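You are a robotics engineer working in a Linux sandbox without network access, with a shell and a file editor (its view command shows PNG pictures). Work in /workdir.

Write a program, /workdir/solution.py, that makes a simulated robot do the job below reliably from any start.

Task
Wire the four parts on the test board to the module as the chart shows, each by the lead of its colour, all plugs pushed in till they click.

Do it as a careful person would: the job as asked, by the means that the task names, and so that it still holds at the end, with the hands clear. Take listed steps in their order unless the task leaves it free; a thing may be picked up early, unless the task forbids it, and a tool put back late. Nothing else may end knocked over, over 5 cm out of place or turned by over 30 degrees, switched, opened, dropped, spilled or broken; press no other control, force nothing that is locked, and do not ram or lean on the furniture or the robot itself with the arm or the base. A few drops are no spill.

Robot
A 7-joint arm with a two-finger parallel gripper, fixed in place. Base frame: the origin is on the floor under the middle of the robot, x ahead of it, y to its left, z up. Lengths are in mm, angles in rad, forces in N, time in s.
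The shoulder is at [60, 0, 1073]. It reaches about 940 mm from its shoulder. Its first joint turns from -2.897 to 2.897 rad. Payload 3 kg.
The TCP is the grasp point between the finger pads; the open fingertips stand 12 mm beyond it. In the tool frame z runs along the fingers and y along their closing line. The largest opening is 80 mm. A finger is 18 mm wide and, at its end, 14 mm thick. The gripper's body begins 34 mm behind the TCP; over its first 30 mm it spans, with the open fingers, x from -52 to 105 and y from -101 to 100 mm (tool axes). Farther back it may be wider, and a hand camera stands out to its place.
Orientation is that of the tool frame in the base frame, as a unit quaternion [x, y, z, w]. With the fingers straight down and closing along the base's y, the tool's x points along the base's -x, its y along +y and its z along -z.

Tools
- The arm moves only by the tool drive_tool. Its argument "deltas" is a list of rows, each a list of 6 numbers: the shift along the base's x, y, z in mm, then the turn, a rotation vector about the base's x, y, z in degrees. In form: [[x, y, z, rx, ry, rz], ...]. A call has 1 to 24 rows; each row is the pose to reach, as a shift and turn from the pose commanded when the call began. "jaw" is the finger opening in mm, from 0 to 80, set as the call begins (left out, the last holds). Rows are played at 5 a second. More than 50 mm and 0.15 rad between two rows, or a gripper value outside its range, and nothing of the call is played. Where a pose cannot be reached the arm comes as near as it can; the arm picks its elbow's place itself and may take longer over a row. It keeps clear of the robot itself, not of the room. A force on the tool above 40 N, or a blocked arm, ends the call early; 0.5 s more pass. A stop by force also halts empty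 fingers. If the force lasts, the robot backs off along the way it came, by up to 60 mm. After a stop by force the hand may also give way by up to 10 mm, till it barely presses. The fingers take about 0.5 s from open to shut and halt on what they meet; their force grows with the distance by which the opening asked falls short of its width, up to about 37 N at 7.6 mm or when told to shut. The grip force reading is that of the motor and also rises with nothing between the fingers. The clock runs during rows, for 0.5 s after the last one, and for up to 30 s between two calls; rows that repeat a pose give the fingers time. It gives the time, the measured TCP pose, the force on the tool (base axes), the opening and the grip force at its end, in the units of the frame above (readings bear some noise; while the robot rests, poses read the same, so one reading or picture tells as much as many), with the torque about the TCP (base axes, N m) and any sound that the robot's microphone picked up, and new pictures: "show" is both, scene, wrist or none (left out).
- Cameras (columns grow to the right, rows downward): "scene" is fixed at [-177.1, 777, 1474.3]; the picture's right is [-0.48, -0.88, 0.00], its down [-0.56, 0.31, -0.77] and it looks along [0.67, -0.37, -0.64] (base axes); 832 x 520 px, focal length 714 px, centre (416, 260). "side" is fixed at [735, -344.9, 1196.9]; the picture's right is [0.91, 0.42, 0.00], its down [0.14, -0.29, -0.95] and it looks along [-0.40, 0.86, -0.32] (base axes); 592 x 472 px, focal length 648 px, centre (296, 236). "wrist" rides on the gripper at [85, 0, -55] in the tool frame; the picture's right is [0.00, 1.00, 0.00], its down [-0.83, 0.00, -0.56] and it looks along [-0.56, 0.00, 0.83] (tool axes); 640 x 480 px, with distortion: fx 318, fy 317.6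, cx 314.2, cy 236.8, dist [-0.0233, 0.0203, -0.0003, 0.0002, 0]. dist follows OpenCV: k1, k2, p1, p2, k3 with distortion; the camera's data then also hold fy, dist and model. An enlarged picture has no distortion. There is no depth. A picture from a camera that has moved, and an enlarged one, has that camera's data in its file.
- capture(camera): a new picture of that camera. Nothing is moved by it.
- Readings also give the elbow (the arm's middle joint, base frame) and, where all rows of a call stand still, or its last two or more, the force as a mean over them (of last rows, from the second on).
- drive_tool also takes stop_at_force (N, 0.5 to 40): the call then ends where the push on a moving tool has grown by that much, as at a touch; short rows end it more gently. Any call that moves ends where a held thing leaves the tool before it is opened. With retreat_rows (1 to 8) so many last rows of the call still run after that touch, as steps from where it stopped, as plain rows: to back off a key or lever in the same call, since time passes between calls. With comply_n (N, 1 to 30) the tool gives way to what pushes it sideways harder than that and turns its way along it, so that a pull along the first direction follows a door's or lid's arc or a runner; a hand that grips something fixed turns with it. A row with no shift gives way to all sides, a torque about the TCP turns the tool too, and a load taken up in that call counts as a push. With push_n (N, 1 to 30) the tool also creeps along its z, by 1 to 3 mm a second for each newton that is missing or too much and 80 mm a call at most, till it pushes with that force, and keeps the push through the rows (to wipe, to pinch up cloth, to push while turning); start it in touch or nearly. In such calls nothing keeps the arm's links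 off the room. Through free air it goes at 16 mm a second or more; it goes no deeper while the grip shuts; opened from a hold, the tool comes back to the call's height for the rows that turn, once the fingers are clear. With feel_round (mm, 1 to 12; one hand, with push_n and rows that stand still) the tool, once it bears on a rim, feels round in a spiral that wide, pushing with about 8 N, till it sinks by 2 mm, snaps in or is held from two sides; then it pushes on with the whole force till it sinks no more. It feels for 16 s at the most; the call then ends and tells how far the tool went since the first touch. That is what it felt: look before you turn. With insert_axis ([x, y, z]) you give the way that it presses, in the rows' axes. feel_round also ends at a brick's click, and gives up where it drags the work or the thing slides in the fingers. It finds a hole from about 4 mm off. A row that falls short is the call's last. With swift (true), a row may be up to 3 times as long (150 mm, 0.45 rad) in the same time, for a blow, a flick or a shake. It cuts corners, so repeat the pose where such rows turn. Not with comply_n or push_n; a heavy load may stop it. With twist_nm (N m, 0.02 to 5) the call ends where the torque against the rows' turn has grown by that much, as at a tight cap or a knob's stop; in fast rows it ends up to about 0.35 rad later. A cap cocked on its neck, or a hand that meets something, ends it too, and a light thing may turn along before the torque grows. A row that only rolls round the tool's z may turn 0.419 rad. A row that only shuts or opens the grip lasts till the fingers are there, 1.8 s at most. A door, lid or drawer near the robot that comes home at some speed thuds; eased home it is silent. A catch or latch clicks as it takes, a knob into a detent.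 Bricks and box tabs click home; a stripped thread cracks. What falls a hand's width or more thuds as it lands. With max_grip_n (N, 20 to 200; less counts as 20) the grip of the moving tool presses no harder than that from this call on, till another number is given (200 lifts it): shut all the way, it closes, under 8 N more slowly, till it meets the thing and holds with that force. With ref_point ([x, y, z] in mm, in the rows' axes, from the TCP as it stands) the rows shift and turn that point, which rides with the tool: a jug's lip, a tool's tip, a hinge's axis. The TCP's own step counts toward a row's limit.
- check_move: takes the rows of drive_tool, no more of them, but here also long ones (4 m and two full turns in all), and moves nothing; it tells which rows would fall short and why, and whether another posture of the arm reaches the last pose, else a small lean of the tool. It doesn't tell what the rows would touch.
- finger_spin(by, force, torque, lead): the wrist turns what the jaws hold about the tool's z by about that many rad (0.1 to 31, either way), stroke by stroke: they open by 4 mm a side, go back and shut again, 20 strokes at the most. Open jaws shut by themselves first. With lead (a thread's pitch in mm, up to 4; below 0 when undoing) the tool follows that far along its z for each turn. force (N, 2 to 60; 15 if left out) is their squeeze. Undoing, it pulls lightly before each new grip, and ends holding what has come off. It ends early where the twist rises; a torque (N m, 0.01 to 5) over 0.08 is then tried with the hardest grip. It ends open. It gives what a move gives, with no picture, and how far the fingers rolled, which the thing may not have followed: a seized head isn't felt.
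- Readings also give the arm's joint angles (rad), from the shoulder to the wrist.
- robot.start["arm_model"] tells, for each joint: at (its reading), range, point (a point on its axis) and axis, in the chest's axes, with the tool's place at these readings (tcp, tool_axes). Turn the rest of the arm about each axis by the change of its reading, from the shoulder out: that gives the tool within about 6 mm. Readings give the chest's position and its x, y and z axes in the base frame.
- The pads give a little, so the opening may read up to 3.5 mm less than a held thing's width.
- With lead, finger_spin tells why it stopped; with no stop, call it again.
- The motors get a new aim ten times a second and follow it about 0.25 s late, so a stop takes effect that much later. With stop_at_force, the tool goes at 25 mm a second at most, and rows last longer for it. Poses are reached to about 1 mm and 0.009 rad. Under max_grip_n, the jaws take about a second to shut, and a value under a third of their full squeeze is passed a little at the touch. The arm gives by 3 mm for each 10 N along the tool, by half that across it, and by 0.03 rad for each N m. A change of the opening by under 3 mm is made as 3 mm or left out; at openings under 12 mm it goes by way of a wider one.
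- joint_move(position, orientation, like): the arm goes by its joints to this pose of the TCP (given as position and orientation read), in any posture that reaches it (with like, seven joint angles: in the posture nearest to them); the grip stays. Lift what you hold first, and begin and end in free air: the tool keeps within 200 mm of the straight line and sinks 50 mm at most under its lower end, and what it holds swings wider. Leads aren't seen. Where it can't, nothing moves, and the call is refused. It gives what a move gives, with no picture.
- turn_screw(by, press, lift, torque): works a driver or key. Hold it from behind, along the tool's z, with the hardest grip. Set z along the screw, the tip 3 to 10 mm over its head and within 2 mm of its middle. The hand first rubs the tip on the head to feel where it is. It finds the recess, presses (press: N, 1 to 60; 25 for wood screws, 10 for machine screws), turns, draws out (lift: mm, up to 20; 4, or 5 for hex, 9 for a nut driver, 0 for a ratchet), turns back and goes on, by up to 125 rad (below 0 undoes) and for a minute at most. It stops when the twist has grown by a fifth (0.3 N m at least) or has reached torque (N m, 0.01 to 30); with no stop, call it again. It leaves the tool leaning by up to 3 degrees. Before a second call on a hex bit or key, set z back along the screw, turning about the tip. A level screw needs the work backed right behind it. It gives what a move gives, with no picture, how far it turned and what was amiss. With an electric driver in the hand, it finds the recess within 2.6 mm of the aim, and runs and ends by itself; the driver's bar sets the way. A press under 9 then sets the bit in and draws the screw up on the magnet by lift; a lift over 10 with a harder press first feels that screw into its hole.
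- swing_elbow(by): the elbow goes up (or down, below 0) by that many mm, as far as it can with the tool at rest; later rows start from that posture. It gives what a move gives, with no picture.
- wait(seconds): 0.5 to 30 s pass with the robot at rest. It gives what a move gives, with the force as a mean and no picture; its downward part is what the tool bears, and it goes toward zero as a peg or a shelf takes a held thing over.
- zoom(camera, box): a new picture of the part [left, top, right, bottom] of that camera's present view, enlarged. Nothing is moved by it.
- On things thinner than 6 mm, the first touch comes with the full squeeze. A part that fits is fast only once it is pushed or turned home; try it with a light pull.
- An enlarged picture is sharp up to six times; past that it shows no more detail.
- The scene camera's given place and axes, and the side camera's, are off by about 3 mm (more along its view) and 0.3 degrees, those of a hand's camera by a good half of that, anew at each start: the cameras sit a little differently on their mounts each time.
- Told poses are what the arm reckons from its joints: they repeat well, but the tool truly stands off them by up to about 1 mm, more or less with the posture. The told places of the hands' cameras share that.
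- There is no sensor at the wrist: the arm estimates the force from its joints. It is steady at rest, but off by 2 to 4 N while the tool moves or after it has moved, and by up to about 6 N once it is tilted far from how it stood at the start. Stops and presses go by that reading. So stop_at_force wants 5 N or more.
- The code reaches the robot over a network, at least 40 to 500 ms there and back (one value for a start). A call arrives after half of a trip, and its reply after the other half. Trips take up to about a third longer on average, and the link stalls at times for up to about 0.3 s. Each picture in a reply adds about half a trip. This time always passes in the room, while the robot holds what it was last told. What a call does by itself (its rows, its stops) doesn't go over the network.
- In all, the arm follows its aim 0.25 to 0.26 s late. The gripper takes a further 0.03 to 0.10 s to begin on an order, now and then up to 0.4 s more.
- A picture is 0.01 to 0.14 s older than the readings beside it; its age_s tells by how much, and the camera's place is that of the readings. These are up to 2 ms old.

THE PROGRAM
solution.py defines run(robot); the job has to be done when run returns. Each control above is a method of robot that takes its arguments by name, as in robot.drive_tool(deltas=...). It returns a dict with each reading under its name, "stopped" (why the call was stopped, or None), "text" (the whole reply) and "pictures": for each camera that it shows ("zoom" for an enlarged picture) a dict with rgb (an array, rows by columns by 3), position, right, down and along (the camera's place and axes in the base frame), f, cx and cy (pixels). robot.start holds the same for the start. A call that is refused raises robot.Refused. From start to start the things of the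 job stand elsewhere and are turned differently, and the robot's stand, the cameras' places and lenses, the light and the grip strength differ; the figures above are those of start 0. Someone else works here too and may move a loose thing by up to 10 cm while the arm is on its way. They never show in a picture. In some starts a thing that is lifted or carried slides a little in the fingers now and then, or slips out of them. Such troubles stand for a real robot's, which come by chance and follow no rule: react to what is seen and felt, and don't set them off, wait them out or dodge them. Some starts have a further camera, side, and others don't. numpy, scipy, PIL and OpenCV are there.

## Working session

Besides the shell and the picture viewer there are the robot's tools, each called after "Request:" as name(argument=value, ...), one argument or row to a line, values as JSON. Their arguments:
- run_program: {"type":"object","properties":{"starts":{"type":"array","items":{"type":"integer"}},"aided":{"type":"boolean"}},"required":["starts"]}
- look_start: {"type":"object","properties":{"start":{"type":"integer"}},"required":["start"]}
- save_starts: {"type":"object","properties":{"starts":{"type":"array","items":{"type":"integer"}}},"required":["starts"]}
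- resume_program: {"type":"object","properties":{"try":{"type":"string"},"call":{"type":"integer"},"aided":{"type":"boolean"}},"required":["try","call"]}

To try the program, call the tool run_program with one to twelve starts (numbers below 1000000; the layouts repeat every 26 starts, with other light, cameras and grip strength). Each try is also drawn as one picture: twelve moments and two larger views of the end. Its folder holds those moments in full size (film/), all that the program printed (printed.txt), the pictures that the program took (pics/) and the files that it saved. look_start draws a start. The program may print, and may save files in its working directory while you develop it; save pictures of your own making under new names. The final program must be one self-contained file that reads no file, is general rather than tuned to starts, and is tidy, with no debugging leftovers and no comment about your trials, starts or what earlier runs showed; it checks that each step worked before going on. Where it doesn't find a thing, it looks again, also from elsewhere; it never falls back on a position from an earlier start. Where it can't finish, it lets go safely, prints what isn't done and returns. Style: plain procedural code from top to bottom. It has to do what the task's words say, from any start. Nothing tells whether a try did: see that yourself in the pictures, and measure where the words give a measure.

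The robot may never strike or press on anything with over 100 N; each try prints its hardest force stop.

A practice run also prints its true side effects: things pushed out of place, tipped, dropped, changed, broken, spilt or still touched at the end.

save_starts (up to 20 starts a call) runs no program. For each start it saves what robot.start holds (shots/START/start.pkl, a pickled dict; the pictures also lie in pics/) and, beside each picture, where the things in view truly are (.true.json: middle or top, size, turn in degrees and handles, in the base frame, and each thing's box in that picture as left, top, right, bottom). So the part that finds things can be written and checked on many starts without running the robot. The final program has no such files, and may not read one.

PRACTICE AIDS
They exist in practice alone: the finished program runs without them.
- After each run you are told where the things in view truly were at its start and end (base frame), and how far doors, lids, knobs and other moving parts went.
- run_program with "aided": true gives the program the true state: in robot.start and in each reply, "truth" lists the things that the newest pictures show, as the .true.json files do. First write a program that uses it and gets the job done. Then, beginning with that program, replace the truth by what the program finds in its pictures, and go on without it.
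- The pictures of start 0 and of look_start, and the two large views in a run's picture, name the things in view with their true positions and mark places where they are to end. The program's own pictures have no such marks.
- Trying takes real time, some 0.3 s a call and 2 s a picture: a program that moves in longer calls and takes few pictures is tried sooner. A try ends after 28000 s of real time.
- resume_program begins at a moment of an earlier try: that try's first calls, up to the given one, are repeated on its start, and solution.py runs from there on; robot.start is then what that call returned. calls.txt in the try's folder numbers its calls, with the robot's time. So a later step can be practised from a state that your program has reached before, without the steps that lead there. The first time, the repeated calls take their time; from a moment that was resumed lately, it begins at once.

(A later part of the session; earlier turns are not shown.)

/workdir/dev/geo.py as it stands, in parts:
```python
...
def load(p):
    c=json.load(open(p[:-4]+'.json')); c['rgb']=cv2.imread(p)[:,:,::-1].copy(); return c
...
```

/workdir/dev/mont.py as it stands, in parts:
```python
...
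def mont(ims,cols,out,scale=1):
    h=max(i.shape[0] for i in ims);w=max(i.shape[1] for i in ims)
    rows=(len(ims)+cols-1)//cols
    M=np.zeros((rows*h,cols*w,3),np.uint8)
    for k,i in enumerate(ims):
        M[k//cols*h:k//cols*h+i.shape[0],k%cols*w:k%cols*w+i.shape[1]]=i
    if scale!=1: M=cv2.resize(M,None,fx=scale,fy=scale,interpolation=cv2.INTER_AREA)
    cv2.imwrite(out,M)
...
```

View /workdir/view/a.png

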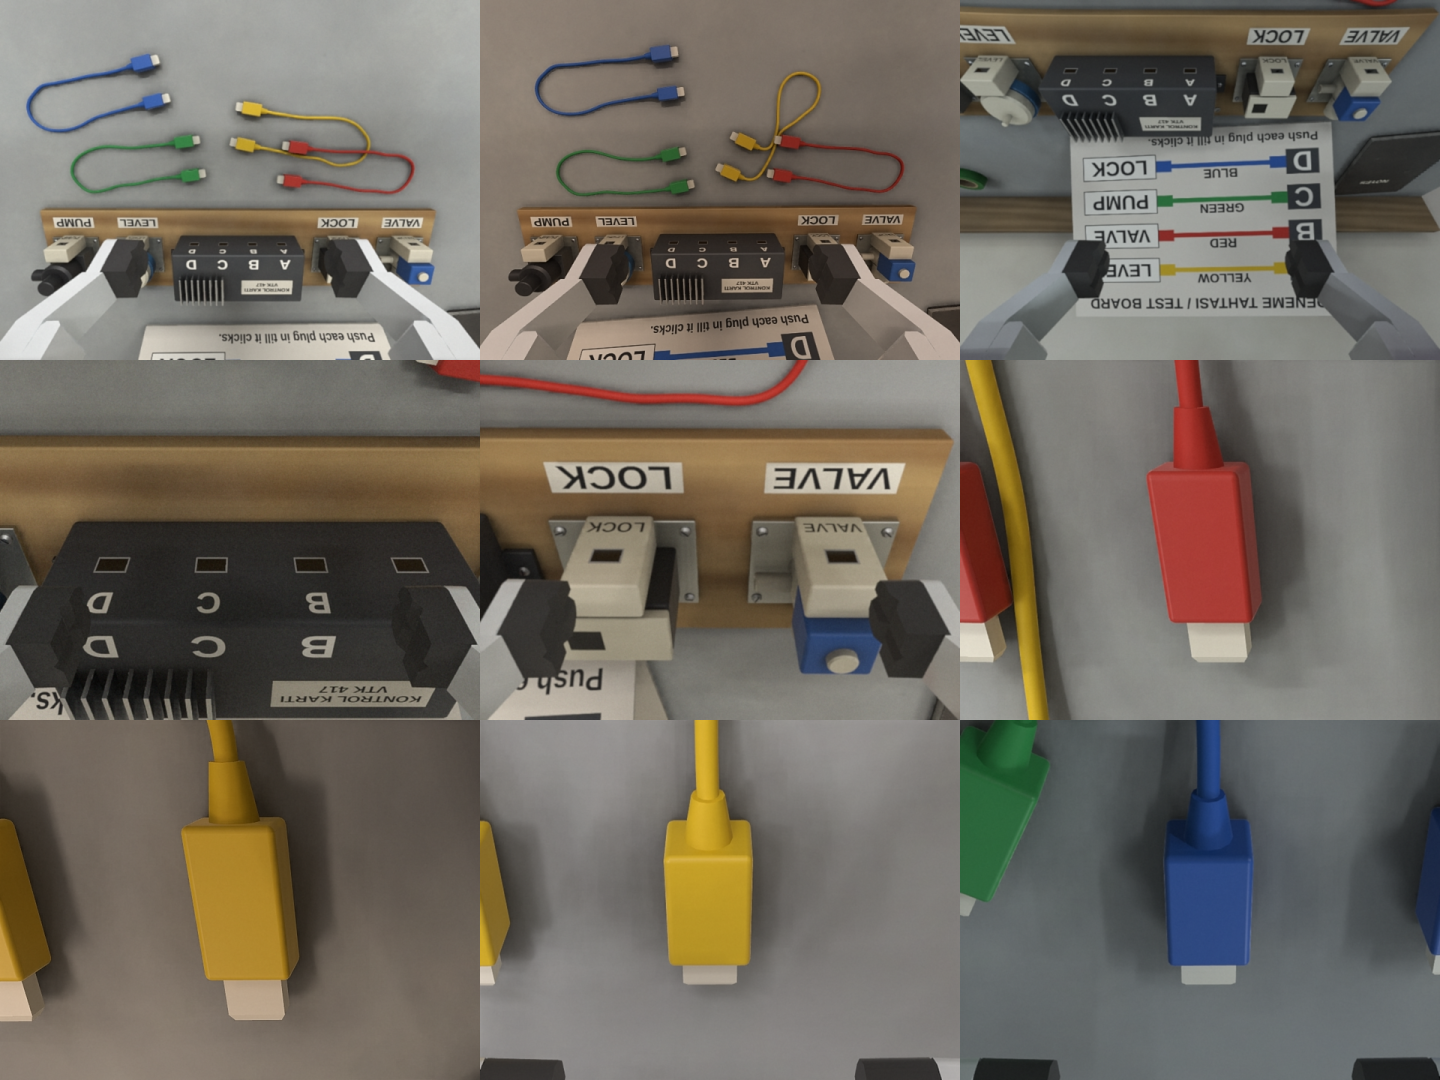

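```bash
mkdir -p /workdir/src; cd /workdir/src; cat > 10_head.py <<'E'
"""Wire the four parts on the test board to the module, as the chart shows.

The program locates the board and its sockets and reads the chart. Then, plug by
plug, it looks, grips, measures how the plug sits in the fingers, and pushes it
home till it clicks. At the end it inspects every socket.

Poses are [x, y, z, yaw, pitch, roll] in mm and degrees. Once the board is found
they are given in its frame: x into the sockets, y to the left along them, z up
from the table top. The x of the hand and of a plug is the way the nose points.
"""
import itertools
from types import SimpleNamespace

import cv2
import numpy as np
from scipy.optimize import least_squares
from scipy.spatial.transform import Rotation

COLOURS = ("red", "green", "blue", "yellow")

# The board: sockets of the module (A to D) and of the parts, along y.
PORT_Y = (63.0, 21.0, -21.0, -63.0)
PART_Y = (255.0, 155.0, -155.0, -255.0)
SOCKET_Z = 42.0
SOCKET_HALF = (6.12, 3.49)
BOARD_FRONT, BOARD_HALF, BOARD_TOP = -42.0, 300.0, 15.0
BENCH_HEIGHT = 740.0  # where the search for the board begins

# A plug, from the middle of its body.
BODY_HALF = np.array([12.0, 8.0, 7.0])
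NOSE_TIP = 22.0

FLIP = Rotation.from_quat([0, 1, 0, 0])  # from the hand's axes to the tool's

state = SimpleNamespace()


class Trouble(Exception):
    """A step did not work."""


# ---------------------------------------------------------------- geometry

def pose(x=0.0, y=0.0, z=0.0, yaw=0.0, pitch=0.0, roll=0.0):
    return np.array([x, y, z, yaw, pitch, roll], float)


def turn_of(p):
    return Rotation.from_euler("ZYX", p[3:], degrees=True)


def wrap(angle, middle=0.0):
    return (angle - middle + 180.0) % 360.0 - 180.0 + middle


def pose_from(position, turn, near_yaw):
    angles = turn.as_euler("ZYX", degrees=True)
    return pose(*position, wrap(angles[0], near_yaw), *angles[1:])


def place(frame, points):
    """Points given in a frame, as seen from outside it."""
    return np.asarray(points, float) @ turn_of(frame).as_matrix().T + frame[:3]


def unplace(frame, points):
    return (np.asarray(points, float) - frame[:3]) @ turn_of(frame).as_matrix()


def compose(frame, p):
    return pose_from(place(frame, p[:3]), turn_of(frame) * turn_of(p), frame[3] + p[3])


def relative(frame, p):
    return pose_from(unplace(frame, p[:3]), turn_of(frame).inv() * turn_of(p), p[3] - frame[3])


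def grid(*axes):
    return np.stack(np.meshgrid(*axes, indexing="ij"), -1).reshape(-1, len(axes)).astype(float)


def place_level(frames, points):
    """Points placed in each of many level frames [x, y, z, yaw]."""
    yaw = np.radians(frames[:, 3:4])
    x, y, z = points.T
    return frames[:, None, :3] + np.stack([np.cos(yaw) * x - np.sin(yaw) * y,
                                           np.sin(yaw) * x + np.cos(yaw) * y,
                                           z + 0 * yaw], -1)


def unit(v):
    return v / np.linalg.norm(v, axis=-1, keepdims=True)


# ---------------------------------------------------------------- cameras

def make_view(picture, gains=(1.0, 1.0, 1.0), shift=0.0):
    u, _, vt = np.linalg.svd(np.array([picture[k] for k in ("right", "down", "along")], float))
    return SimpleNamespace(
        image=np.asarray(picture["rgb"], np.float32) * np.float32(gains),
        axes=u @ vt, eye=np.array(picture["position"], float) + shift,
        focal=np.array([picture["f"], picture.get("fy", picture["f"])], float),
        centre=np.array([picture["cx"], picture["cy"]], float) - 0.5,
        dist=np.array(picture.get("dist", np.zeros(5)), float), maps={})


def eye_of(view):
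    return unplace(state.frame, view.eye)


def project(view, points):
    q = (place(state.frame, points) - view.eye) @ view.axes.T
    xy = q[..., :2] / np.maximum(q[..., 2:], 1.0)
    r2 = np.minimum((xy ** 2).sum(-1, keepdims=True), 2.5)
    return view.centre + view.focal * xy * (1 + view.dist[0] * r2 + view.dist[1] * r2 ** 2)


def in_picture(view, pixels, margin=2):
    size = np.array(view.image.shape[1::-1])
    return ((pixels >= margin) & (pixels < size - margin)).all(-1)


def sample(image, pixels, outside=0.0):
    """The image's values at an array of pixels."""
    flat = np.asarray(pixels, np.float32).reshape(-1, 2)
    padded = np.pad(flat, ((0, -len(flat) % 256), (0, 0))).reshape(-1, 256, 2)
    values = cv2.remap(image, padded, None, cv2.INTER_LINEAR, borderValue=(outside,) * 3)
    return values.reshape(-1, *image.shape[2:])[:len(flat)].reshape(*pixels.shape[:-1], *image.shape[2:])


def plane_points(xs, ys, zs):
    """A grid of points in which one of the three is a single number, laid out as an image."""
    axes = [np.atleast_1d(a) for a in (xs, ys, zs)]
    return grid(*axes).reshape(*(len(a) for a in axes if len(a) > 1), 3)


def brightness(view):
    if "bright" not in view.maps:
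        view.maps["bright"] = view.image.mean(2)
    return view.maps["bright"]


def colour_strength(image, colour):
    """How much of a lead's colour each pixel holds, in grey levels."""
    r, g, b = np.moveaxis(image, -1, 0)
    return {"red": r - (g + b) / 2, "green": g - (r + b) / 2,
            "blue": b - (r + g) / 2, "yellow": (r + g) / 2 - b}[colour]


def colour_map(view, colour):
    """From 0 to 1: whether a pixel shows a lead of this colour."""
    if colour not in view.maps:
        r, g, b = np.moveaxis(cv2.GaussianBlur(view.image, (0, 0), 0.6) + 4, -1, 0)
        if colour == "red":
            excess = 1 - np.maximum(g, b) / r - 0.52
        elif colour == "green":
            excess = 1 - np.maximum(r, b) / g - 0.24
        elif colour == "blue":
            excess = 1 - np.maximum(r, g) / b - 0.27
        else:
            excess = np.minimum(1 - b / g - 0.56, np.minimum(g / r - 0.6, 1.05 - g / r))
        view.maps[colour] = np.clip(0.5 + excess / 0.16, 0, 1)
    return view.maps[colour]


def any_lead(view, but=None):
    return np.max([colour_map(view, c) for c in COLOURS if c != but], 0)


def disc(size):
    return cv2.getStructuringElement(cv2.MORPH_ELLIPSE, (size, size))


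def peak_at(profile):
    """Where a profile is highest, between its samples."""
    i = int(np.clip(np.argmax(profile), 1, len(profile) - 2))
    a, b, c = profile[i - 1:i + 2]
    return i + (np.clip((a - c) / (2 * (a - 2 * b + c)), -1, 1) if a + c < 2 * b else 0.0)


E
cat > 30_board.py <<'E'
# ---------------------------------------------------------------- the board

def board_match(view, frames):
    """How well the board fits the picture in each level frame: wood, dark module, pale parts."""
    parts = np.array(PART_Y)
    groups = [
        np.vstack([grid([-36, -6], np.linspace(-290, 290, 16), [BOARD_TOP]),
                   grid([-21], [-205, -100, -60, -20, 20, 60, 100, 205], [BOARD_TOP])]),
        np.vstack([grid([-56], np.linspace(-290, 290, 12), [0]), grid([-30, 10], [-320, 320], [0]),
                   grid([-22], np.r_[parts - 15, parts + 15], [BOARD_TOP])]),
        np.vstack([grid([0], [-78, -42, 0, 42, 78], [25, 55]), grid([25], [-78, -42, 0, 42, 78], [69])]),
        np.vstack([grid([12], parts, [58]), grid([-22], parts, [BOARD_TOP])])]
    if "wood" not in view.maps:
        logs = np.log(cv2.GaussianBlur(view.image, (0, 0), 1.2) + 6)
        r, g, b = np.moveaxis(logs, -1, 0)
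        view.maps["wood"] = np.clip(np.min([(r - b) / 0.5, (r - g) / 0.15, (g - b) / 0.25], 0), 0, 1)
        view.maps["log"] = logs.mean(2)
    wood, plain, dark, pale = (project(view, place_level(frames, g)) for g in groups)
    woody = [sample(view.maps["wood"], p).mean(1) for p in (wood, plain, dark)]
    light = [sample(view.maps["log"], p, float(view.maps["log"].mean())).mean(1) for p in (dark, pale)]
    return np.clip(woody[0] - woody[1] - woody[2] / 2, 0, 1) * np.clip(light[1] - light[0], 0, 1.2)


def refine_board(view, frame):
    for step in (8.0, 4.0, 2.0):
        span = np.arange(-3, 4) * step
        frames = frame + grid(span, span, [0], span / 5)
        scores = board_match(view, frames)
        frame = frames[np.argmax(scores)]
    return frame, scores.max()


def search_board(view):
    """The best place for the board within reach, with its sockets towards the robot."""
    spots = grid(np.arange(-600, 950, 14), np.arange(-950, 950, 14), [BENCH_HEIGHT])
    reach = np.hypot(spots[:, 0], spots[:, 1])
    spots = spots[(reach > 350) & (reach < 1000) & in_picture(view, project(view, spots))]
    if not len(spots):
        return None, 0.0
    bearing = np.degrees(np.arctan2(spots[:, 1], spots[:, 0]))
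    best, best_score = None, -1.0
    for skew in range(-48, 49, 3):
        frames = np.c_[spots, bearing + skew]
        scores = board_match(view, frames)
        if scores.max() > best_score:
            best, best_score = frames[np.argmax(scores)], scores.max()
    return refine_board(view, best)


def socket_map(view, y, reach):
    """For shifts (y, z) of a socket, the contrast at the weakest side of its dark opening."""
    step = 0.2
    half_y, half_z = (round(h / step) for h in SOCKET_HALF)
    n = round(reach / step)
    ys, zs = (np.arange(-n - h - 4, n + h + 5) * step for h in (half_y, half_z))
    face = np.log(sample(brightness(view), project(view, plane_points(0, y + ys, SOCKET_Z + zs))) + 8)
    upright, level = cv2.blur(face, (2 * half_z - 5, 2)), cv2.blur(face, (2, 2 * half_y - 5))

    def shifted(image, dy, dz):
        return image[half_y + 4 + dy:, half_z + 4 + dz:][:2 * n + 1, :2 * n + 1]

    sides = [shifted(upright, s * (half_y + 1), 0) - shifted(upright, s * (half_y - 4), 0) for s in (1, -1)]
    sides += [shifted(level, 0, s * (half_z + 1)) - shifted(level, 0, s * (half_z - 4)) for s in (1, -1)]
    return np.min(sides, 0), np.arange(-n, n + 1) * step


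def socket_middle(view, y, z):
    """The middle of a socket's opening on the plane x = 0, from its four edges."""
    across = np.arange(-0.9, 0.91, 0.05)
    middle = np.array([0.0, y, z])
    for axis, other in ((1, 2), (2, 1)):
        edges = []
        for side in (1, -1):
            points = np.tile(middle, (len(across), 15, 1))
            points[..., axis] += side * (SOCKET_HALF[axis - 1] + across[:, None])
            points[..., other] += np.linspace(-0.7, 0.7, 15) * SOCKET_HALF[other - 1]
            profile = sample(brightness(view), project(view, points)).mean(1)
            slope = np.convolve(np.gradient(profile), np.hanning(7), "same")
            edges.append(across[0] + 0.05 * peak_at(slope))
        middle[axis] += (edges[0] - edges[1]) / 2
    return middle


def see_sockets(view, ys, reach):
    """Where the picture shows these sockets, on the plane x = 0. None if one is missing."""
    maps = [socket_map(view, y, reach) for y in ys]
    shifts = maps[0][1]
    together = sum(cv2.dilate(np.clip(m, 0, 0.5), disc(13)) + 0.1 * m for m, _ in maps)
    i, j = np.unravel_index(np.argmax(together), together.shape)
    near = np.hypot(*np.meshgrid(shifts - shifts[i], shifts - shifts[j], indexing="ij")) < 3
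    found = []
    for y, (contrast, _) in zip(ys, maps):
        i, j = np.unravel_index(np.argmax(np.where(near, contrast, -1)), contrast.shape)
        if contrast[i, j] < 0.08:
            return None
        found.append(socket_middle(view, y + shifts[i], SOCKET_Z + shifts[j]))
    return found


def fit_board(sightings):
    """The level frame that puts the sockets where they were seen, and the worst miss."""
    def misses(change):
        frame = pose(*change)
        out = [change / 300]
        for view, y, pixel in sightings:
            point = place(frame, [0, y, SOCKET_Z])
            out.append((project(view, point) - pixel) * np.linalg.norm(point - eye_of(view)) / view.focal)
        return np.concatenate(out)

    fit = least_squares(misses, np.zeros(4))
    return compose(state.frame, pose(*fit.x)), np.abs(fit.fun).max()


E
cat > 50_plugs.py <<'E'
# ---------------------------------------------------------------- seeing plugs

def body_corners():
    signs = grid([-1, 1], [-1, 1], [-1, 1])
    rounding = unit(grid([0, 1], [0, 1], [0, 1])[1:])
    return (signs[:, None] * (BODY_HALF - 1.0 + rounding)).reshape(-1, 3)


def ring(x, radius):
    angles = np.arange(8) * np.pi / 4
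    return np.c_[np.full(8, x), radius * np.cos(angles), radius * np.sin(angles)]


BODY = body_corners()
NOSE = np.vstack([grid([12, NOSE_TIP - 1], [-5.9, 5.9], [-3.4, 3.4]), grid([NOSE_TIP], [-4.9, 4.9], [-2.4, 2.4])])
SLEEVE = np.vstack([ring(-12, 5.5), ring(-22, 4.5), ring(-34, 5.5)])


def hull_of(pixels):
    return cv2.convexHull(pixels.astype(np.float32), returnPoints=False).ravel()


def covered(pixels, cover):
    """Which of the pixels lie within the convex outline of the pixels in cover."""
    corners = cover[hull_of(cover)]
    edges = np.roll(corners, -1, 0) - corners
    offsets = pixels[:, None] - corners
    return (edges[:, 0] * offsets[..., 1] - edges[:, 1] * offsets[..., 0] >= 0).all(1)


def outline(view, plug, shape):
    """Points along the outline of a convex piece of a plug, and their outward normals in the picture."""
    pixels = project(view, place(plug, shape))
    hull = hull_of(pixels)
    points, normals = [np.zeros((0, 3))], [np.zeros((0, 2))]
    for i, j in zip(hull, np.roll(hull, -1)):
        count = int(np.linalg.norm(shape[j] - shape[i]) / 1.2)
        if count >= 3:
            points.append(np.linspace(shape[i], shape[j], count + 2)[1:-1])
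            normals.append(np.tile(unit(pixels[j] - pixels[i])[::-1] * [1, -1], (count, 1)))
    return np.vstack(points), np.vstack(normals)


def plug_edges(view, colour, plug, reach, hidden=None):
    """Pair a plug's expected outline with the edges that the picture shows within reach (mm) of it."""
    scale = view.focal[0] / np.linalg.norm(plug[:3] - eye_of(view))
    body, nose, sleeve = (project(view, place(plug, s)) for s in (BODY, NOSE, SLEEVE))
    steps = np.arange(-round(2 * reach * scale) - 6, round(2 * reach * scale) + 7) / 2
    pieces = []
    for shape in (BODY, NOSE):
        points, normals = outline(view, plug, shape)
        pixels = project(view, place(plug, points))
        keep = in_picture(view, pixels, 6)
        if hidden is not None:
            keep &= ~hidden(points)
        if shape is BODY:
            keep &= ~covered(pixels, sleeve)
            if unplace(plug, eye_of(view))[0] > NOSE_TIP:
                keep &= ~covered(pixels, nose)
        else:
            keep &= ~covered(pixels, body) & (points[:, 0] > BODY_HALF[0] + 1)
        points, normals, pixels = points[keep], normals[keep], pixels[keep]
        if not len(points):
            continue
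        along = np.array([-0.3, 0, 0.3])[:, None, None, None] * scale * (normals[:, None, ::-1] * [1, -1])
        scan = pixels[:, None] + steps[:, None] * normals[:, None] + along
        rgb = sample(view.image, scan).mean(0)
        own = sample(colour_map(view, colour), scan).mean(0)
        if shape is BODY:
            signal = colour_strength(rgb, colour)
            edge = np.roll(own, 5, 1) - np.roll(own, -5, 1) > 0.5
        else:
            signal = rgb.mean(-1)
            inner, outer = np.roll(signal, 4, 1), np.roll(signal, -4, 1)
            edge = (inner > 1.1 * outer + 2) & (np.roll(own, 4, 1) < 0.3)
        slope = -cv2.Sobel(signal, cv2.CV_32F, 1, 0, ksize=1)
        slope = cv2.GaussianBlur(slope, (7, 1), 1.2)
        edge &= (slope >= np.roll(slope, 1, 1)) & (slope > np.roll(slope, -1, 1)) & (slope > 0)
        edge[:, :5] = edge[:, -5:] = False
        merit = np.where(edge, slope / (1 + (steps / (reach * scale)) ** 2), 0)
        offsets = np.array([steps[k - 1] + peak_at(s[k - 1:k + 2]) / 2 if k else np.nan
                            for s, k in zip(slope, merit.argmax(1))])
        pieces.append((points, normals / scale, pixels + offsets[:, None] * normals))
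    return pieces


def fit_plug(views, colour, start, slack, frame=None, hidden=None):
    """Fit a plug's pose to its outline in the views, and give the share of the outline that agrees.

    The pose is sought in frame, and is drawn towards start by less the larger the slack is.
    """
    frame = pose() if frame is None else frame
    found = start.copy()
    for reach in (4.0, 3.0, 2.0, 1.2, 0.8):
        pairs = [(view, *piece) for view in views
                 for piece in plug_edges(view, colour, compose(frame, found), reach, hidden)]
        if not pairs:
            return found, 0.0

        def misses(p):
            return np.concatenate([((project(view, place(frame, place(p, points))) - seen) * normals).sum(1)
                                   for view, points, normals, seen in pairs])

        for _ in range(3):
            miss = misses(found)
            seen = np.isfinite(miss)
            slopes = np.array([misses(found + 0.01 * e) - miss for e in np.eye(6)]).T[seen] / 0.01
            weighted = slopes.T / (1 + (miss[seen] / (0.2 * reach)) ** 2) ** 2 / (0.4 * reach) ** 2
            found -= np.linalg.solve(weighted @ slopes + np.diag(slack ** -2.0),
                                     weighted @ miss[seen] + (found - start) / slack ** 2)
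    return found, float(np.mean(np.abs(np.nan_to_num(misses(found), nan=9)) < 0.3))


def rest_height(points):
    """The height of what a plug would lie on at these points: the board or the table."""
    on_board = (points[..., 0] > BOARD_FRONT) & (np.abs(points[..., 1]) < BOARD_HALF)
    return np.where(on_board, BOARD_TOP, 0.0)


def along_sight(view, point, z):
    """The point at height z that the view shows at the same pixel."""
    eye = eye_of(view)
    return eye + (point - eye) * (z - eye[2]) / (point[2] - eye[2])


def plug_blobs(view, colour, area):
    """Patches of a lead's colour that are too thick for its cord, as points at a lying plug's height."""
    xs, ys = np.arange(*area[:2], 1.0), np.arange(*area[2:], 1.0)
    pixels = project(view, plane_points(xs, ys, BODY_HALF[2]))
    own = np.uint8(sample(colour_map(view, colour), pixels) > 0.5)
    others = np.uint8(sample(any_lead(view, but=colour), pixels) > 0.3)
    own |= cv2.morphologyEx(own, cv2.MORPH_CLOSE, disc(9)) & cv2.dilate(others, disc(3))
    count, _, stats, middles = cv2.connectedComponentsWithStats(cv2.morphologyEx(own, cv2.MORPH_OPEN, disc(11)))
    return [np.array([xs[0] + middles[k, 1], ys[0] + middles[k, 0], BODY_HALF[2]])
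            for k in range(1, count) if 110 < stats[k, cv2.CC_STAT_AREA] < 2500]


def rough_plug(view, colour, point):
    """The level pose near a point that looks most like a plug, and how much so (0 to 1)."""
    span = np.arange(-8, 9, 2.0)
    frames = np.r_[point, 0] + grid(span, span, [0], np.arange(-180, 180, 7.5))
    own, others = colour_map(view, colour), any_lead(view, but=colour)

    def share(image, *points):
        return sample(image, project(view, place_level(frames, grid(*points)))).mean(1)

    body = share(np.maximum(own, 0.7 * others), [-9, -3, 3, 9], [-5.5, 0, 5.5], [-3, 3])
    sleeve = share(np.maximum(own, 0.5 * others), [-15, -18, -21, -24], [0], [0])
    beside = (share(own, [-8, 0, 8], [-14, 14], [0]) + share(own, [-20], [-10, 10], [0])) / 2
    nose = share(own, [18, 21], [-3, 3], [2])
    pale = share(brightness(view), [17, 20], [-2, 2], [3]) / (share(brightness(view), [17, 26], [-13, 13], [0]) + 1)
    scores = 0.5 * body + 0.3 * sleeve - 0.3 * beside - 0.3 * nose + 0.2 * np.clip((pale - 1) / 0.35, 0, 1)
    return pose(*frames[np.argmax(scores)]), float(scores.max())


E
cd ..; cat > dev/t1.py <<'E'
import pickle,json,time,sys
exec(open('/workdir/src/10_head.py').read()+open('/workdir/src/30_board.py').read()+open('/workdir/src/50_plugs.py').read())
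np.set_printoptions(precision=2,suppress=True,linewidth=200)
for s in (4,13,16,19,20,22):
    R=pickle.load(open(f'/workdir/runs/007_start{s}/rec.pkl','rb'))
    d=pickle.load(open(f'/workdir/shots/{s}/start.pkl','rb'))
    state.frame=pose();t=time.time()
    f,sc=search_board(make_view(d['pictures']['scene']))
    state.frame=pose(*f);f0=state.frame
    v=make_view(R['over']['pic'])
    tab=np.median(sample(v.image,project(v,grid(np.arange(-250,-60,10),np.arange(-250,250,10),[0]))),0)
    gains=tab.mean()/tab
    V={k:make_view(r['pic'],gains) for k,r in R.items() if k!='all'}
    f,sc2=refine_board(V['over'],np.zeros(4));state.frame=compose(state.frame,pose(*f));f1=state.frame
    S=[]
    for k,ys in (('boardz0',PORT_Y),('boardz205',PART_Y[:2]),('boardz-205',PART_Y[2:])):
        seen=see_sockets(V[k],ys,15)
        S+=[(V[k],y,project(V[k],p)) for y,p in zip(ys,seen)]
        state.frame,m=fit_board(S)
    print(s,'frame',state.frame[:4],'miss %.2f'%m,'scene',relative(state.frame,f0)[:4],'%.2f'%sc,'over',relative(state.frame,f1)[:4],'%.2f'%sc2,'gains',gains,'t %.1f'%(time.time()-t))
    for col in COLOURS:
        T=[relative(state.frame,pose(*t['centre'],t['yaw']+90)) for t in R['all'] if t['name']==col+' plug']
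        t=time.time()
        C=[rough_plug(V['over'],col,b) for b in plug_blobs(V['over'],col,(-350,0,-400,400))]
        txt=''
        for c,sc in C:
            tt=min(T,key=lambda t:np.linalg.norm(t[:2]-c[:2]));e=c-tt;txt+=' (%.0f %.0f %.0f s%.2f)'%(e[0],e[1],wrap(e[3]),sc)
        c=min(C,key=lambda c:np.linalg.norm(c[0][:2]-T[0][:2]))[0]
        t1=time.time()
        F=[fit_plug([V[col+'0'],V[col+'1']],col,c+pose(roll=r),np.array([10,10,8,30,15,20.])) for r in (0,90)]
        e=relative(T[0],F[0][0]);e[3]=wrap(e[3])
        print('   ',col,txt,'fit',e,'%.2f side %.2f'%(F[0][1],F[1][1]),'r%.0f'%F[1][0][5],'t %.1f %.1f'%(t1-t,time.time()-t1))
E
python3 dev/t1.py
```

```text
4 frame [551.16 480.41 738.22  45.03] miss 0.18 scene [  4.55 -10.79   1.78   0.96] 0.84 over [-1.72  5.11  1.78 -1.04] 0.75 gains [0.99 0.99 1.03] t 1.8
    red  (-1 1 -0 s0.98) (-2 0 -1 s0.96) fit [  0.47  -0.84  -0.88  -0.54   2.42 -15.67] 0.41 side 0.53 r85 t 0.1 0.2
    green  (-0 -2 -0 s1.00) (-0 -2 -0 s1.00) fit [-0.39  0.36 -2.34  0.37 -3.21  0.31] 0.62 side 0.46 r97 t 0.1 0.1
    blue  (-3 -0 2 s1.00) (-1 -3 2 s1.00) fit [-1.3   0.13 -2.28  0.34 -3.49  0.32] 0.64 side 0.44 r97 t 0.1 0.1
    yellow  (-1 0 3 s0.94) (-0 1 5 s0.94) fit [ 0.81  0.27 -1.53  0.29  3.85  1.16] 0.65 side 0.26 r87 t 0.1 0.2
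13 frame [586.72 515.93 740.94  45.02] miss 0.14 scene [ 0.96 -6.52 -0.94 -0.23] 0.92 over [-1.04 -4.51 -0.94 -0.63] 0.75 gains [0.98 0.99 1.04] t 1.4
    red  (1 0 3 s0.99) (1 -0 3 s1.00) fit [ 1.89 -0.58  1.71 -0.53  4.2  -0.72] 0.65 side 0.37 r91 t 0.1 0.2
    green  (1 -2 1 s1.00) (-2 0 1 s1.00) fit [ 1.86  0.77  0.72 -0.19  2.98  0.08] 0.79 side 0.43 r92 t 0.1 0.1
    blue  (1 -3 1 s1.00) (1 -2 1 s1.00) fit [-0.78 -0.27  1.2   0.4  -2.72  0.11] 0.64 side 0.49 r99 t 0.1 0.1
    yellow  (0 -2 -1 s0.90) (1 -1 -1 s0.99) fit [ 1.82 -0.39  1.19 -0.11  3.6   1.23] 0.62 side 0.38 r92 t 0.1 0.1
16 frame [622.88 480.2  736.59  45.08] miss 0.30 scene [-0.77  0.48  3.41  0.2 ] 0.75 over [-2.78  4.47  3.41 -0.6 ] 0.70 gains [0.98 1.   1.01] t 1.7
    red  (1 1 1 s0.99) (2 0 1 s0.98) fit [ 2.88 -1.84 -3.21  0.33  3.61  1.47] 0.60 side 0.38 r98 t 0.1 0.1
    green  (2 -3 -0 s1.00) (2 -3 -0 s1.00) fit [ 0.84 -0.98 -3.37 -0.07  0.24 -0.67] 0.61 side 0.40 r98 t 0.1 0.2
    blue  (0 -4 5 s1.00) (1 -2 -3 s1.00) fit [ 1.1  -1.31 -3.6   0.51 -2.14 -0.09] 0.65 side 0.45 r98 t 0.1 0.2
    yellow  (0 -2 0 s0.83) (-1 0 0 s0.91) fit [ 1.26 -2.25 -2.8  -0.19  3.93 -0.13] 0.65 side 0.37 r91 t 0.1 0.1Traceback (most recent call last):
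  File "/workdir/dev/t1.py", line 18, in <module>
    S+=[(V[k],y,project(V[k],p)) for y,p in zip(ys,seen)]
                                            ~~~^^^^^^^^^
TypeError: 'NoneType' object is not iterable
```

```bash
cd /workdir; cat > dev/t2.py <<'E'
import pickle,json,time,sys
exec(open('/workdir/src/10_head.py').read()+open('/workdir/src/30_board.py').read()+open('/workdir/src/50_plugs.py').read())
np.set_printoptions(precision=2,suppress=True,linewidth=200)
data=[]
for s in (4,13,16,19,20,22):
    R=pickle.load(open(f'/workdir/runs/007_start{s}/rec.pkl','rb'))
    state.frame=pose()
    v=make_view(R['over']['pic']);tab=np.median(v.image[20:100].reshape(-1,3),0)
    V={k:make_view(r['pic'],tab.mean()/tab) for k,r in R.items() if k!='all'}
    for col in COLOURS:
        t=[pose(*t['centre'],t['yaw']+90) for t in R['all'] if t['name']==col+' plug'][0]
        data.append([[V[col+'0'],V[col+'1']],col,t])
    B=json.load(open('dev/boards.json'))[str(s)]
    state.frame=pose(B[0],B[1],740,45)
    print(s,[round(float(socket_map(V['boardz0'],y,20)[0].max()),2) for y in PORT_Y],[round(float(socket_map(V['boardz%d'%(205*np.sign(y))],y,20)[0].max()),2) for y in PART_Y])
state.frame=pose()
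dims=np.array([13.,8,7,22.5,5.9,3.4])
def setd(d):
    global BODY,NOSE
    BODY_HALF[:]=d[:3];BODY=body_corners()
    NOSE=np.vstack([grid([d[0], d[3] - 1], [-d[4], d[4]], [-d[5], d[5]]), grid([d[3]], [1-d[4], d[4]-1], [1-d[5], d[5]-1])])
def cost(d):
    setd(d);c=[];P=[]
    for V,col,t in data[::2]:
        p,sc=fit_plug(V,col,t,np.array([10,10,8,30,15,20.]))
        m=np.concatenate([((project(v,place(p,pts))-seen)*n).sum(1) for v in V for pts,n,seen in plug_edges(v,col,p,.8)])
        c.append(np.mean(np.minimum(np.nan_to_num(m,nan=1)**2,.1)));P.append([p[4],p[5],sc])
    return np.mean(c),np.array(P)
for it in range(2):
  for k in (0,3,1,2,4,5):
    st=0.4 if it==0 else 0.15
    cs=[cost(dims+np.eye(6)[k]*st*j)[0] for j in (-1,0,1)]
    dims[k]+=st*(peak_at(-np.array(cs))-1) if np.argmin(cs)==1 else st*(np.argmin(cs)-1)
  c,P=cost(dims);print(dims,c**.5,P.mean(0),P.std(0))
E
python3 dev/t2.py
```

```text
4 [0.99, 0.9, 1.05, 1.08] [0.83, 0.71, 0.74, 0.84]
13 [1.0, 0.91, 1.09, 0.97] [0.78, 0.82, 0.87, 0.84]
16 [1.08, 1.23, 1.2, 1.07] [1.01, 0.96, 1.02, 1.07]
19 [1.01, 1.24, 1.1, 1.24] [1.17, 0.94, 1.11, 1.17]
20 [0.15, 0.27, 0.09, 0.37] [0.15, 0.12, 0.21, 0.2]
22 [0.84, 0.96, 1.02, 0.96] [0.72, 0.79, 0.92, 0.79]
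[13.4   7.97  6.6  22.33  5.5   3.  ] 0.14318635779364766 [-0.05  0.61  0.85] [0.81 0.84 0.08]
[13.25  7.97  6.66 22.18  5.51  3.15] 0.13938110677600168 [0.12 0.48 0.85] [0.85 0.71 0.08]
```

```bash
cd /workdir; python3 - <<'E'
s=open('dev/t2.py').read()
s=s[:s.index("dims=np.array")]+'''
dims=np.array([13.,1.5,22.,5.6,3.3,1.5,.8,8,7])
def setd(d):
    global BODY,NOSE
    BODY_HALF[:]=d[0],d[7],d[8]
    signs = grid([-1, 1], [-1, 1], [-1, 1]);rounding = unit(grid([0, 1], [0, 1], [0, 1])[1:])
    BODY=(signs[:, None] * (BODY_HALF - d[1] + d[1]*rounding)).reshape(-1, 3)
    NOSE=np.vstack([grid([d[0], d[2] - d[5]], [-d[3], d[3]], [-d[4], d[4]]), grid([d[2]], [d[6]-d[3], d[3]-d[6]], [d[6]-d[4], d[4]-d[6]])])
def cost(d):
    setd(d);c=[];P=[]
    for V,col,t in data:
        p,sc=fit_plug(V,col,t,np.array([10,10,8,30,15,20.]))
        m=np.concatenate([((project(v,place(p,pts))-seen)*n).sum(1) for v in V for pts,n,seen in plug_edges(v,col,p,.8)])
        c.append(np.mean(np.minimum(np.nan_to_num(m,nan=1)**2,.06)));P.append([p[4],p[5],sc,np.mean(np.isnan(m))])
    return np.mean(c),np.array(P)
for it in range(3):
  for k in (0,1,2,3,4,5,6):
    st=(0.3,.15,.1)[it]
    cs=[cost(dims+np.eye(9)[k]*st*j)[0] for j in (-1,0,1)]
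    dims[k]+=st*(peak_at(-np.array(cs))-1) if np.argmin(cs)==1 else st*(np.argmin(cs)-1)
  c,P=cost(dims);print(dims,c**.5,P.mean(0),P.std(0))
ims=[]
for V,col,t in data[::7][:3]:
    p,sc=fit_plug(V,col,t,np.array([10,10,8,30,15,20.]))
    for v in V:
        im=cv2.resize(np.clip(v.image[:,:,::-1],0,255).astype(np.uint8),None,fx=2,fy=2)
        for pts,n,seen in plug_edges(v,col,p,.8):
            for a,b in zip(project(v,place(p,pts)),seen):
                cv2.circle(im,tuple((a*2+.5).round().astype(int)),2,(255,0,255) if np.isfinite(b[0]) else (0,0,0),-1)
        c=(project(v,p[:3])*2).astype(int);ims.append(im[max(c[1]-260,0):c[1]+280,c[0]-130:c[0]+130])
sys.path.insert(0,'dev');from mont import mont;mont(ims,6,'view/a.png')
'''
open('dev/t2.py','w').write(s)
E
python3 dev/t2.py | tail -3; sed -i 's/        seen=see_sockets(V\[k\],ys,15)/        seen=see_sockets(V[k],ys,25)/' dev/t1.py; python3 dev/t1.py | grep frame
```

```text
[13.09  1.2  22.07  5.56  3.17  1.8   0.77  8.    7.  ] 0.10457207126504955 [ 0.38 -0.05  0.88  0.11] [0.64 0.48 0.09 0.09]
[13.07  1.19 22.07  5.54  3.18  1.95  0.78  8.    7.  ] 0.10282167732647261 [ 0.48 -0.01  0.89  0.1 ] [0.67 0.46 0.09 0.09]
[13.05  1.16 22.07  5.54  3.2   2.05  0.8   8.    7.  ] 0.1028606622573902 [ 0.44 -0.03  0.88  0.1 ] [0.69 0.43 0.09 0.09]
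4 frame [551.16 480.41 738.22  45.03] miss 0.18 scene [  4.55 -10.79   1.78   0.96] 0.84 over [-1.72  5.11  1.78 -1.04] 0.75 gains [0.99 0.99 1.03] t 1.6
13 frame [586.72 515.93 740.94  45.02] miss 0.14 scene [ 0.96 -6.52 -0.94 -0.23] 0.92 over [-1.04 -4.51 -0.94 -0.63] 0.75 gains [0.98 0.99 1.04] t 1.3
16 frame [622.88 480.2  736.59  45.08] miss 0.30 scene [-0.77  0.48  3.41  0.2 ] 0.75 over [-2.78  4.47  3.41 -0.6 ] 0.70 gains [0.98 1.   1.01] t 1.5Traceback (most recent call last):
  File "/workdir/dev/t1.py", line 18, in <module>
    S+=[(V[k],y,project(V[k],p)) for y,p in zip(ys,seen)]
                                            ~~~^^^^^^^^^
TypeError: 'NoneType' object is not iterable
```

View /workdir/view/a.png

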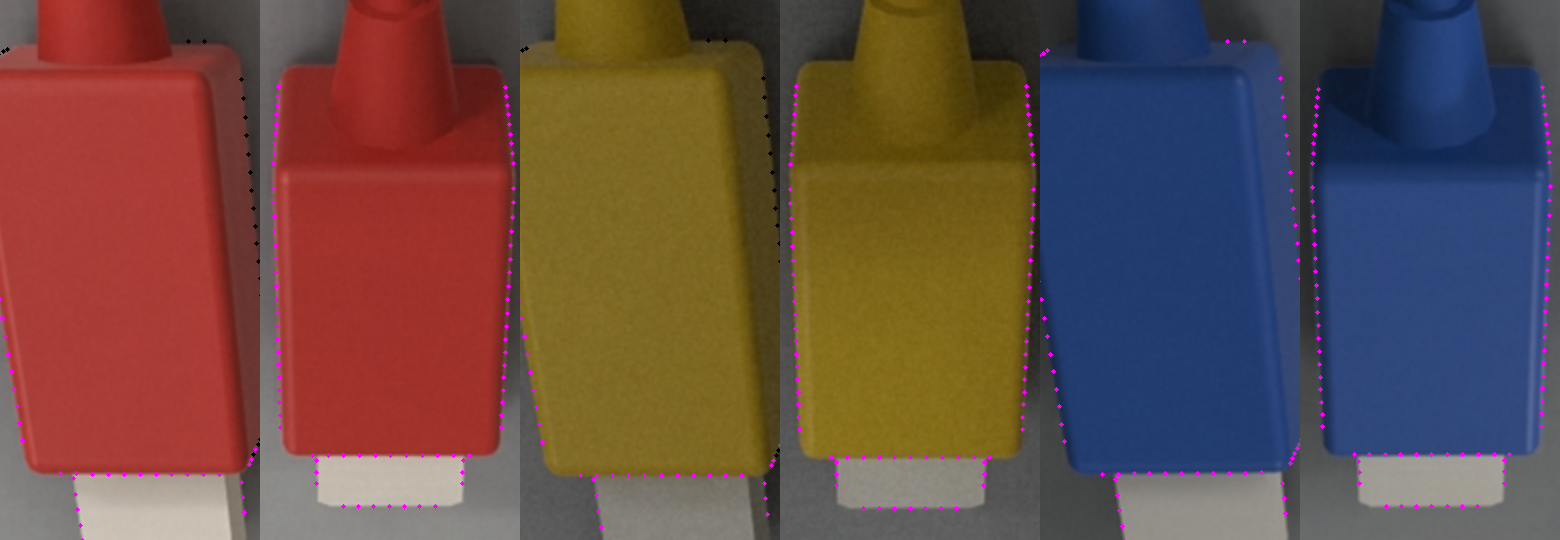

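```bash
cd /workdir; cat > dev/t3.py <<'E'
import pickle,json,time,sys
exec(open('/workdir/src/10_head.py').read()+open('/workdir/src/30_board.py').read()+open('/workdir/src/50_plugs.py').read())
np.set_printoptions(precision=2,suppress=True,linewidth=200)
def hs(x):
    h=cv2.cvtColor(x.reshape(-1,1,3).astype(np.float32),cv2.COLOR_RGB2HSV).reshape(-1,3);h[:,0]=(h[:,0]+60)%360-60
    return 'h%.0f..%.0f s%.2f..%.2f'%(*np.percentile(h[:,0],[3,97]),*np.percentile(h[:,1],[3,97]))
for s in (4,13,16,19,20,22):
    R=pickle.load(open(f'/workdir/runs/007_start{s}/rec.pkl','rb'))
    d=pickle.load(open(f'/workdir/shots/{s}/start.pkl','rb'))
    state.frame=pose()
    f,sc=search_board(make_view(d['pictures']['scene']))
    state.frame=pose(*f);f0=state.frame
    v=make_view(R['over']['pic'])
    tab=np.median(sample(v.image,project(v,grid(np.arange(-250,-60,10),np.arange(-250,250,10),[0]))),0)
    V={k:make_view(r['pic'],tab.mean()/tab) for k,r in R.items() if k!='all'}
    f2,sc2=refine_board(V['over'],np.zeros(4));state.frame=compose(state.frame,pose(*f2))
    print(s,f,f2,[(round(float(m.max()),2),*(sh[i].round() for i in np.unravel_index(m.argmax(),m.shape))) for m,sh in (socket_map(V['boardz0'],y,25) for y in PORT_Y)] if s==19 else '')
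    v=V['boardz0'];txt='wood '+hs(sample(cv2.blur(v.image,(2,2)),project(v,grid(np.arange(-34,-8,1),np.arange(-60,60,1),[15]))))
    state.frame=pose()
    for col in COLOURS:
        t=[pose(*t['centre'],t['yaw']+90) for t in R['all'] if t['name']==col+' plug'][0]
        v=V[col+'0'];txt+=' | '+col[0]+' '+hs(sample(cv2.blur(v.image,(2,2)),project(v,place(t,grid(np.arange(-9,9),np.arange(-5,5),[7])))))
    txt+=' | nose '+hs(sample(cv2.blur(v.image,(2,2)),project(v,place(t,grid(np.arange(17,19,.2),np.arange(-2,2,.2),[3])))))
    print('   ',txt)
E
python3 dev/t3.py
```

```text
4 [562.   476.   740.    45.98] [-6. 16.  0. -2.] 
    wood h30..36 s0.39..0.48 | r h2..3 s0.66..0.68 | g h131..133 s0.55..0.57 | b h221..222 s0.65..0.67 | y h46..47 s0.68..0.71 | nose h36..40 s0.07..0.08
13 [592.   512.   740.    44.79] [-2.   2.   0.  -0.4] 
    wood h29..35 s0.41..0.49 | r h1..4 s0.67..0.71 | g h129..134 s0.56..0.61 | b h220..222 s0.66..0.71 | y h45..47 s0.70..0.75 | nose h32..46 s0.08..0.12
16 [622.   480.   740.    45.29] [-2.   4.   0.  -0.8] 
    wood h30..36 s0.40..0.49 | r h2..3 s0.66..0.68 | g h130..131 s0.55..0.57 | b h220..221 s0.65..0.67 | y h46..47 s0.72..0.76 | nose h38..42 s0.09..0.10
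19 [504.   602.   740.    44.85] [ -8.  -12.    0.   -0.8] [(1.15, np.float64(-8.0), np.float64(2.0)), (1.23, np.float64(-7.0), np.float64(3.0)), (0.9, np.float64(-5.0), np.float64(3.0)), (0.62, np.float64(-3.0), np.float64(3.0))]
    wood h30..35 s0.42..0.49 | r h2..4 s0.72..0.74 | g h126..134 s0.40..0.61 | b h210..221 s0.04..0.71 | y h46..47 s0.75..0.77 | nose h38..42 s0.10..0.11
20 [594.   450.   740.    45.22] [-12.    8.    0.   -0.8] 
    wood h30..35 s0.42..0.49 | r h2..4 s0.64..0.68 | g h130..132 s0.56..0.58 | b h221..222 s0.67..0.68 | y h46..47 s0.67..0.72 | nose h36..42 s0.08..0.09
22 [562.   552.   740.    44.68] [-8.  12.   0.  -0.4] 
    wood h30..36 s0.40..0.48 | r h2..4 s0.66..0.69 | g h131..133 s0.54..0.57 | b h220..222 s0.66..0.69 | y h46..47 s0.65..0.72 | nose h37..44 s0.08..0.09
```

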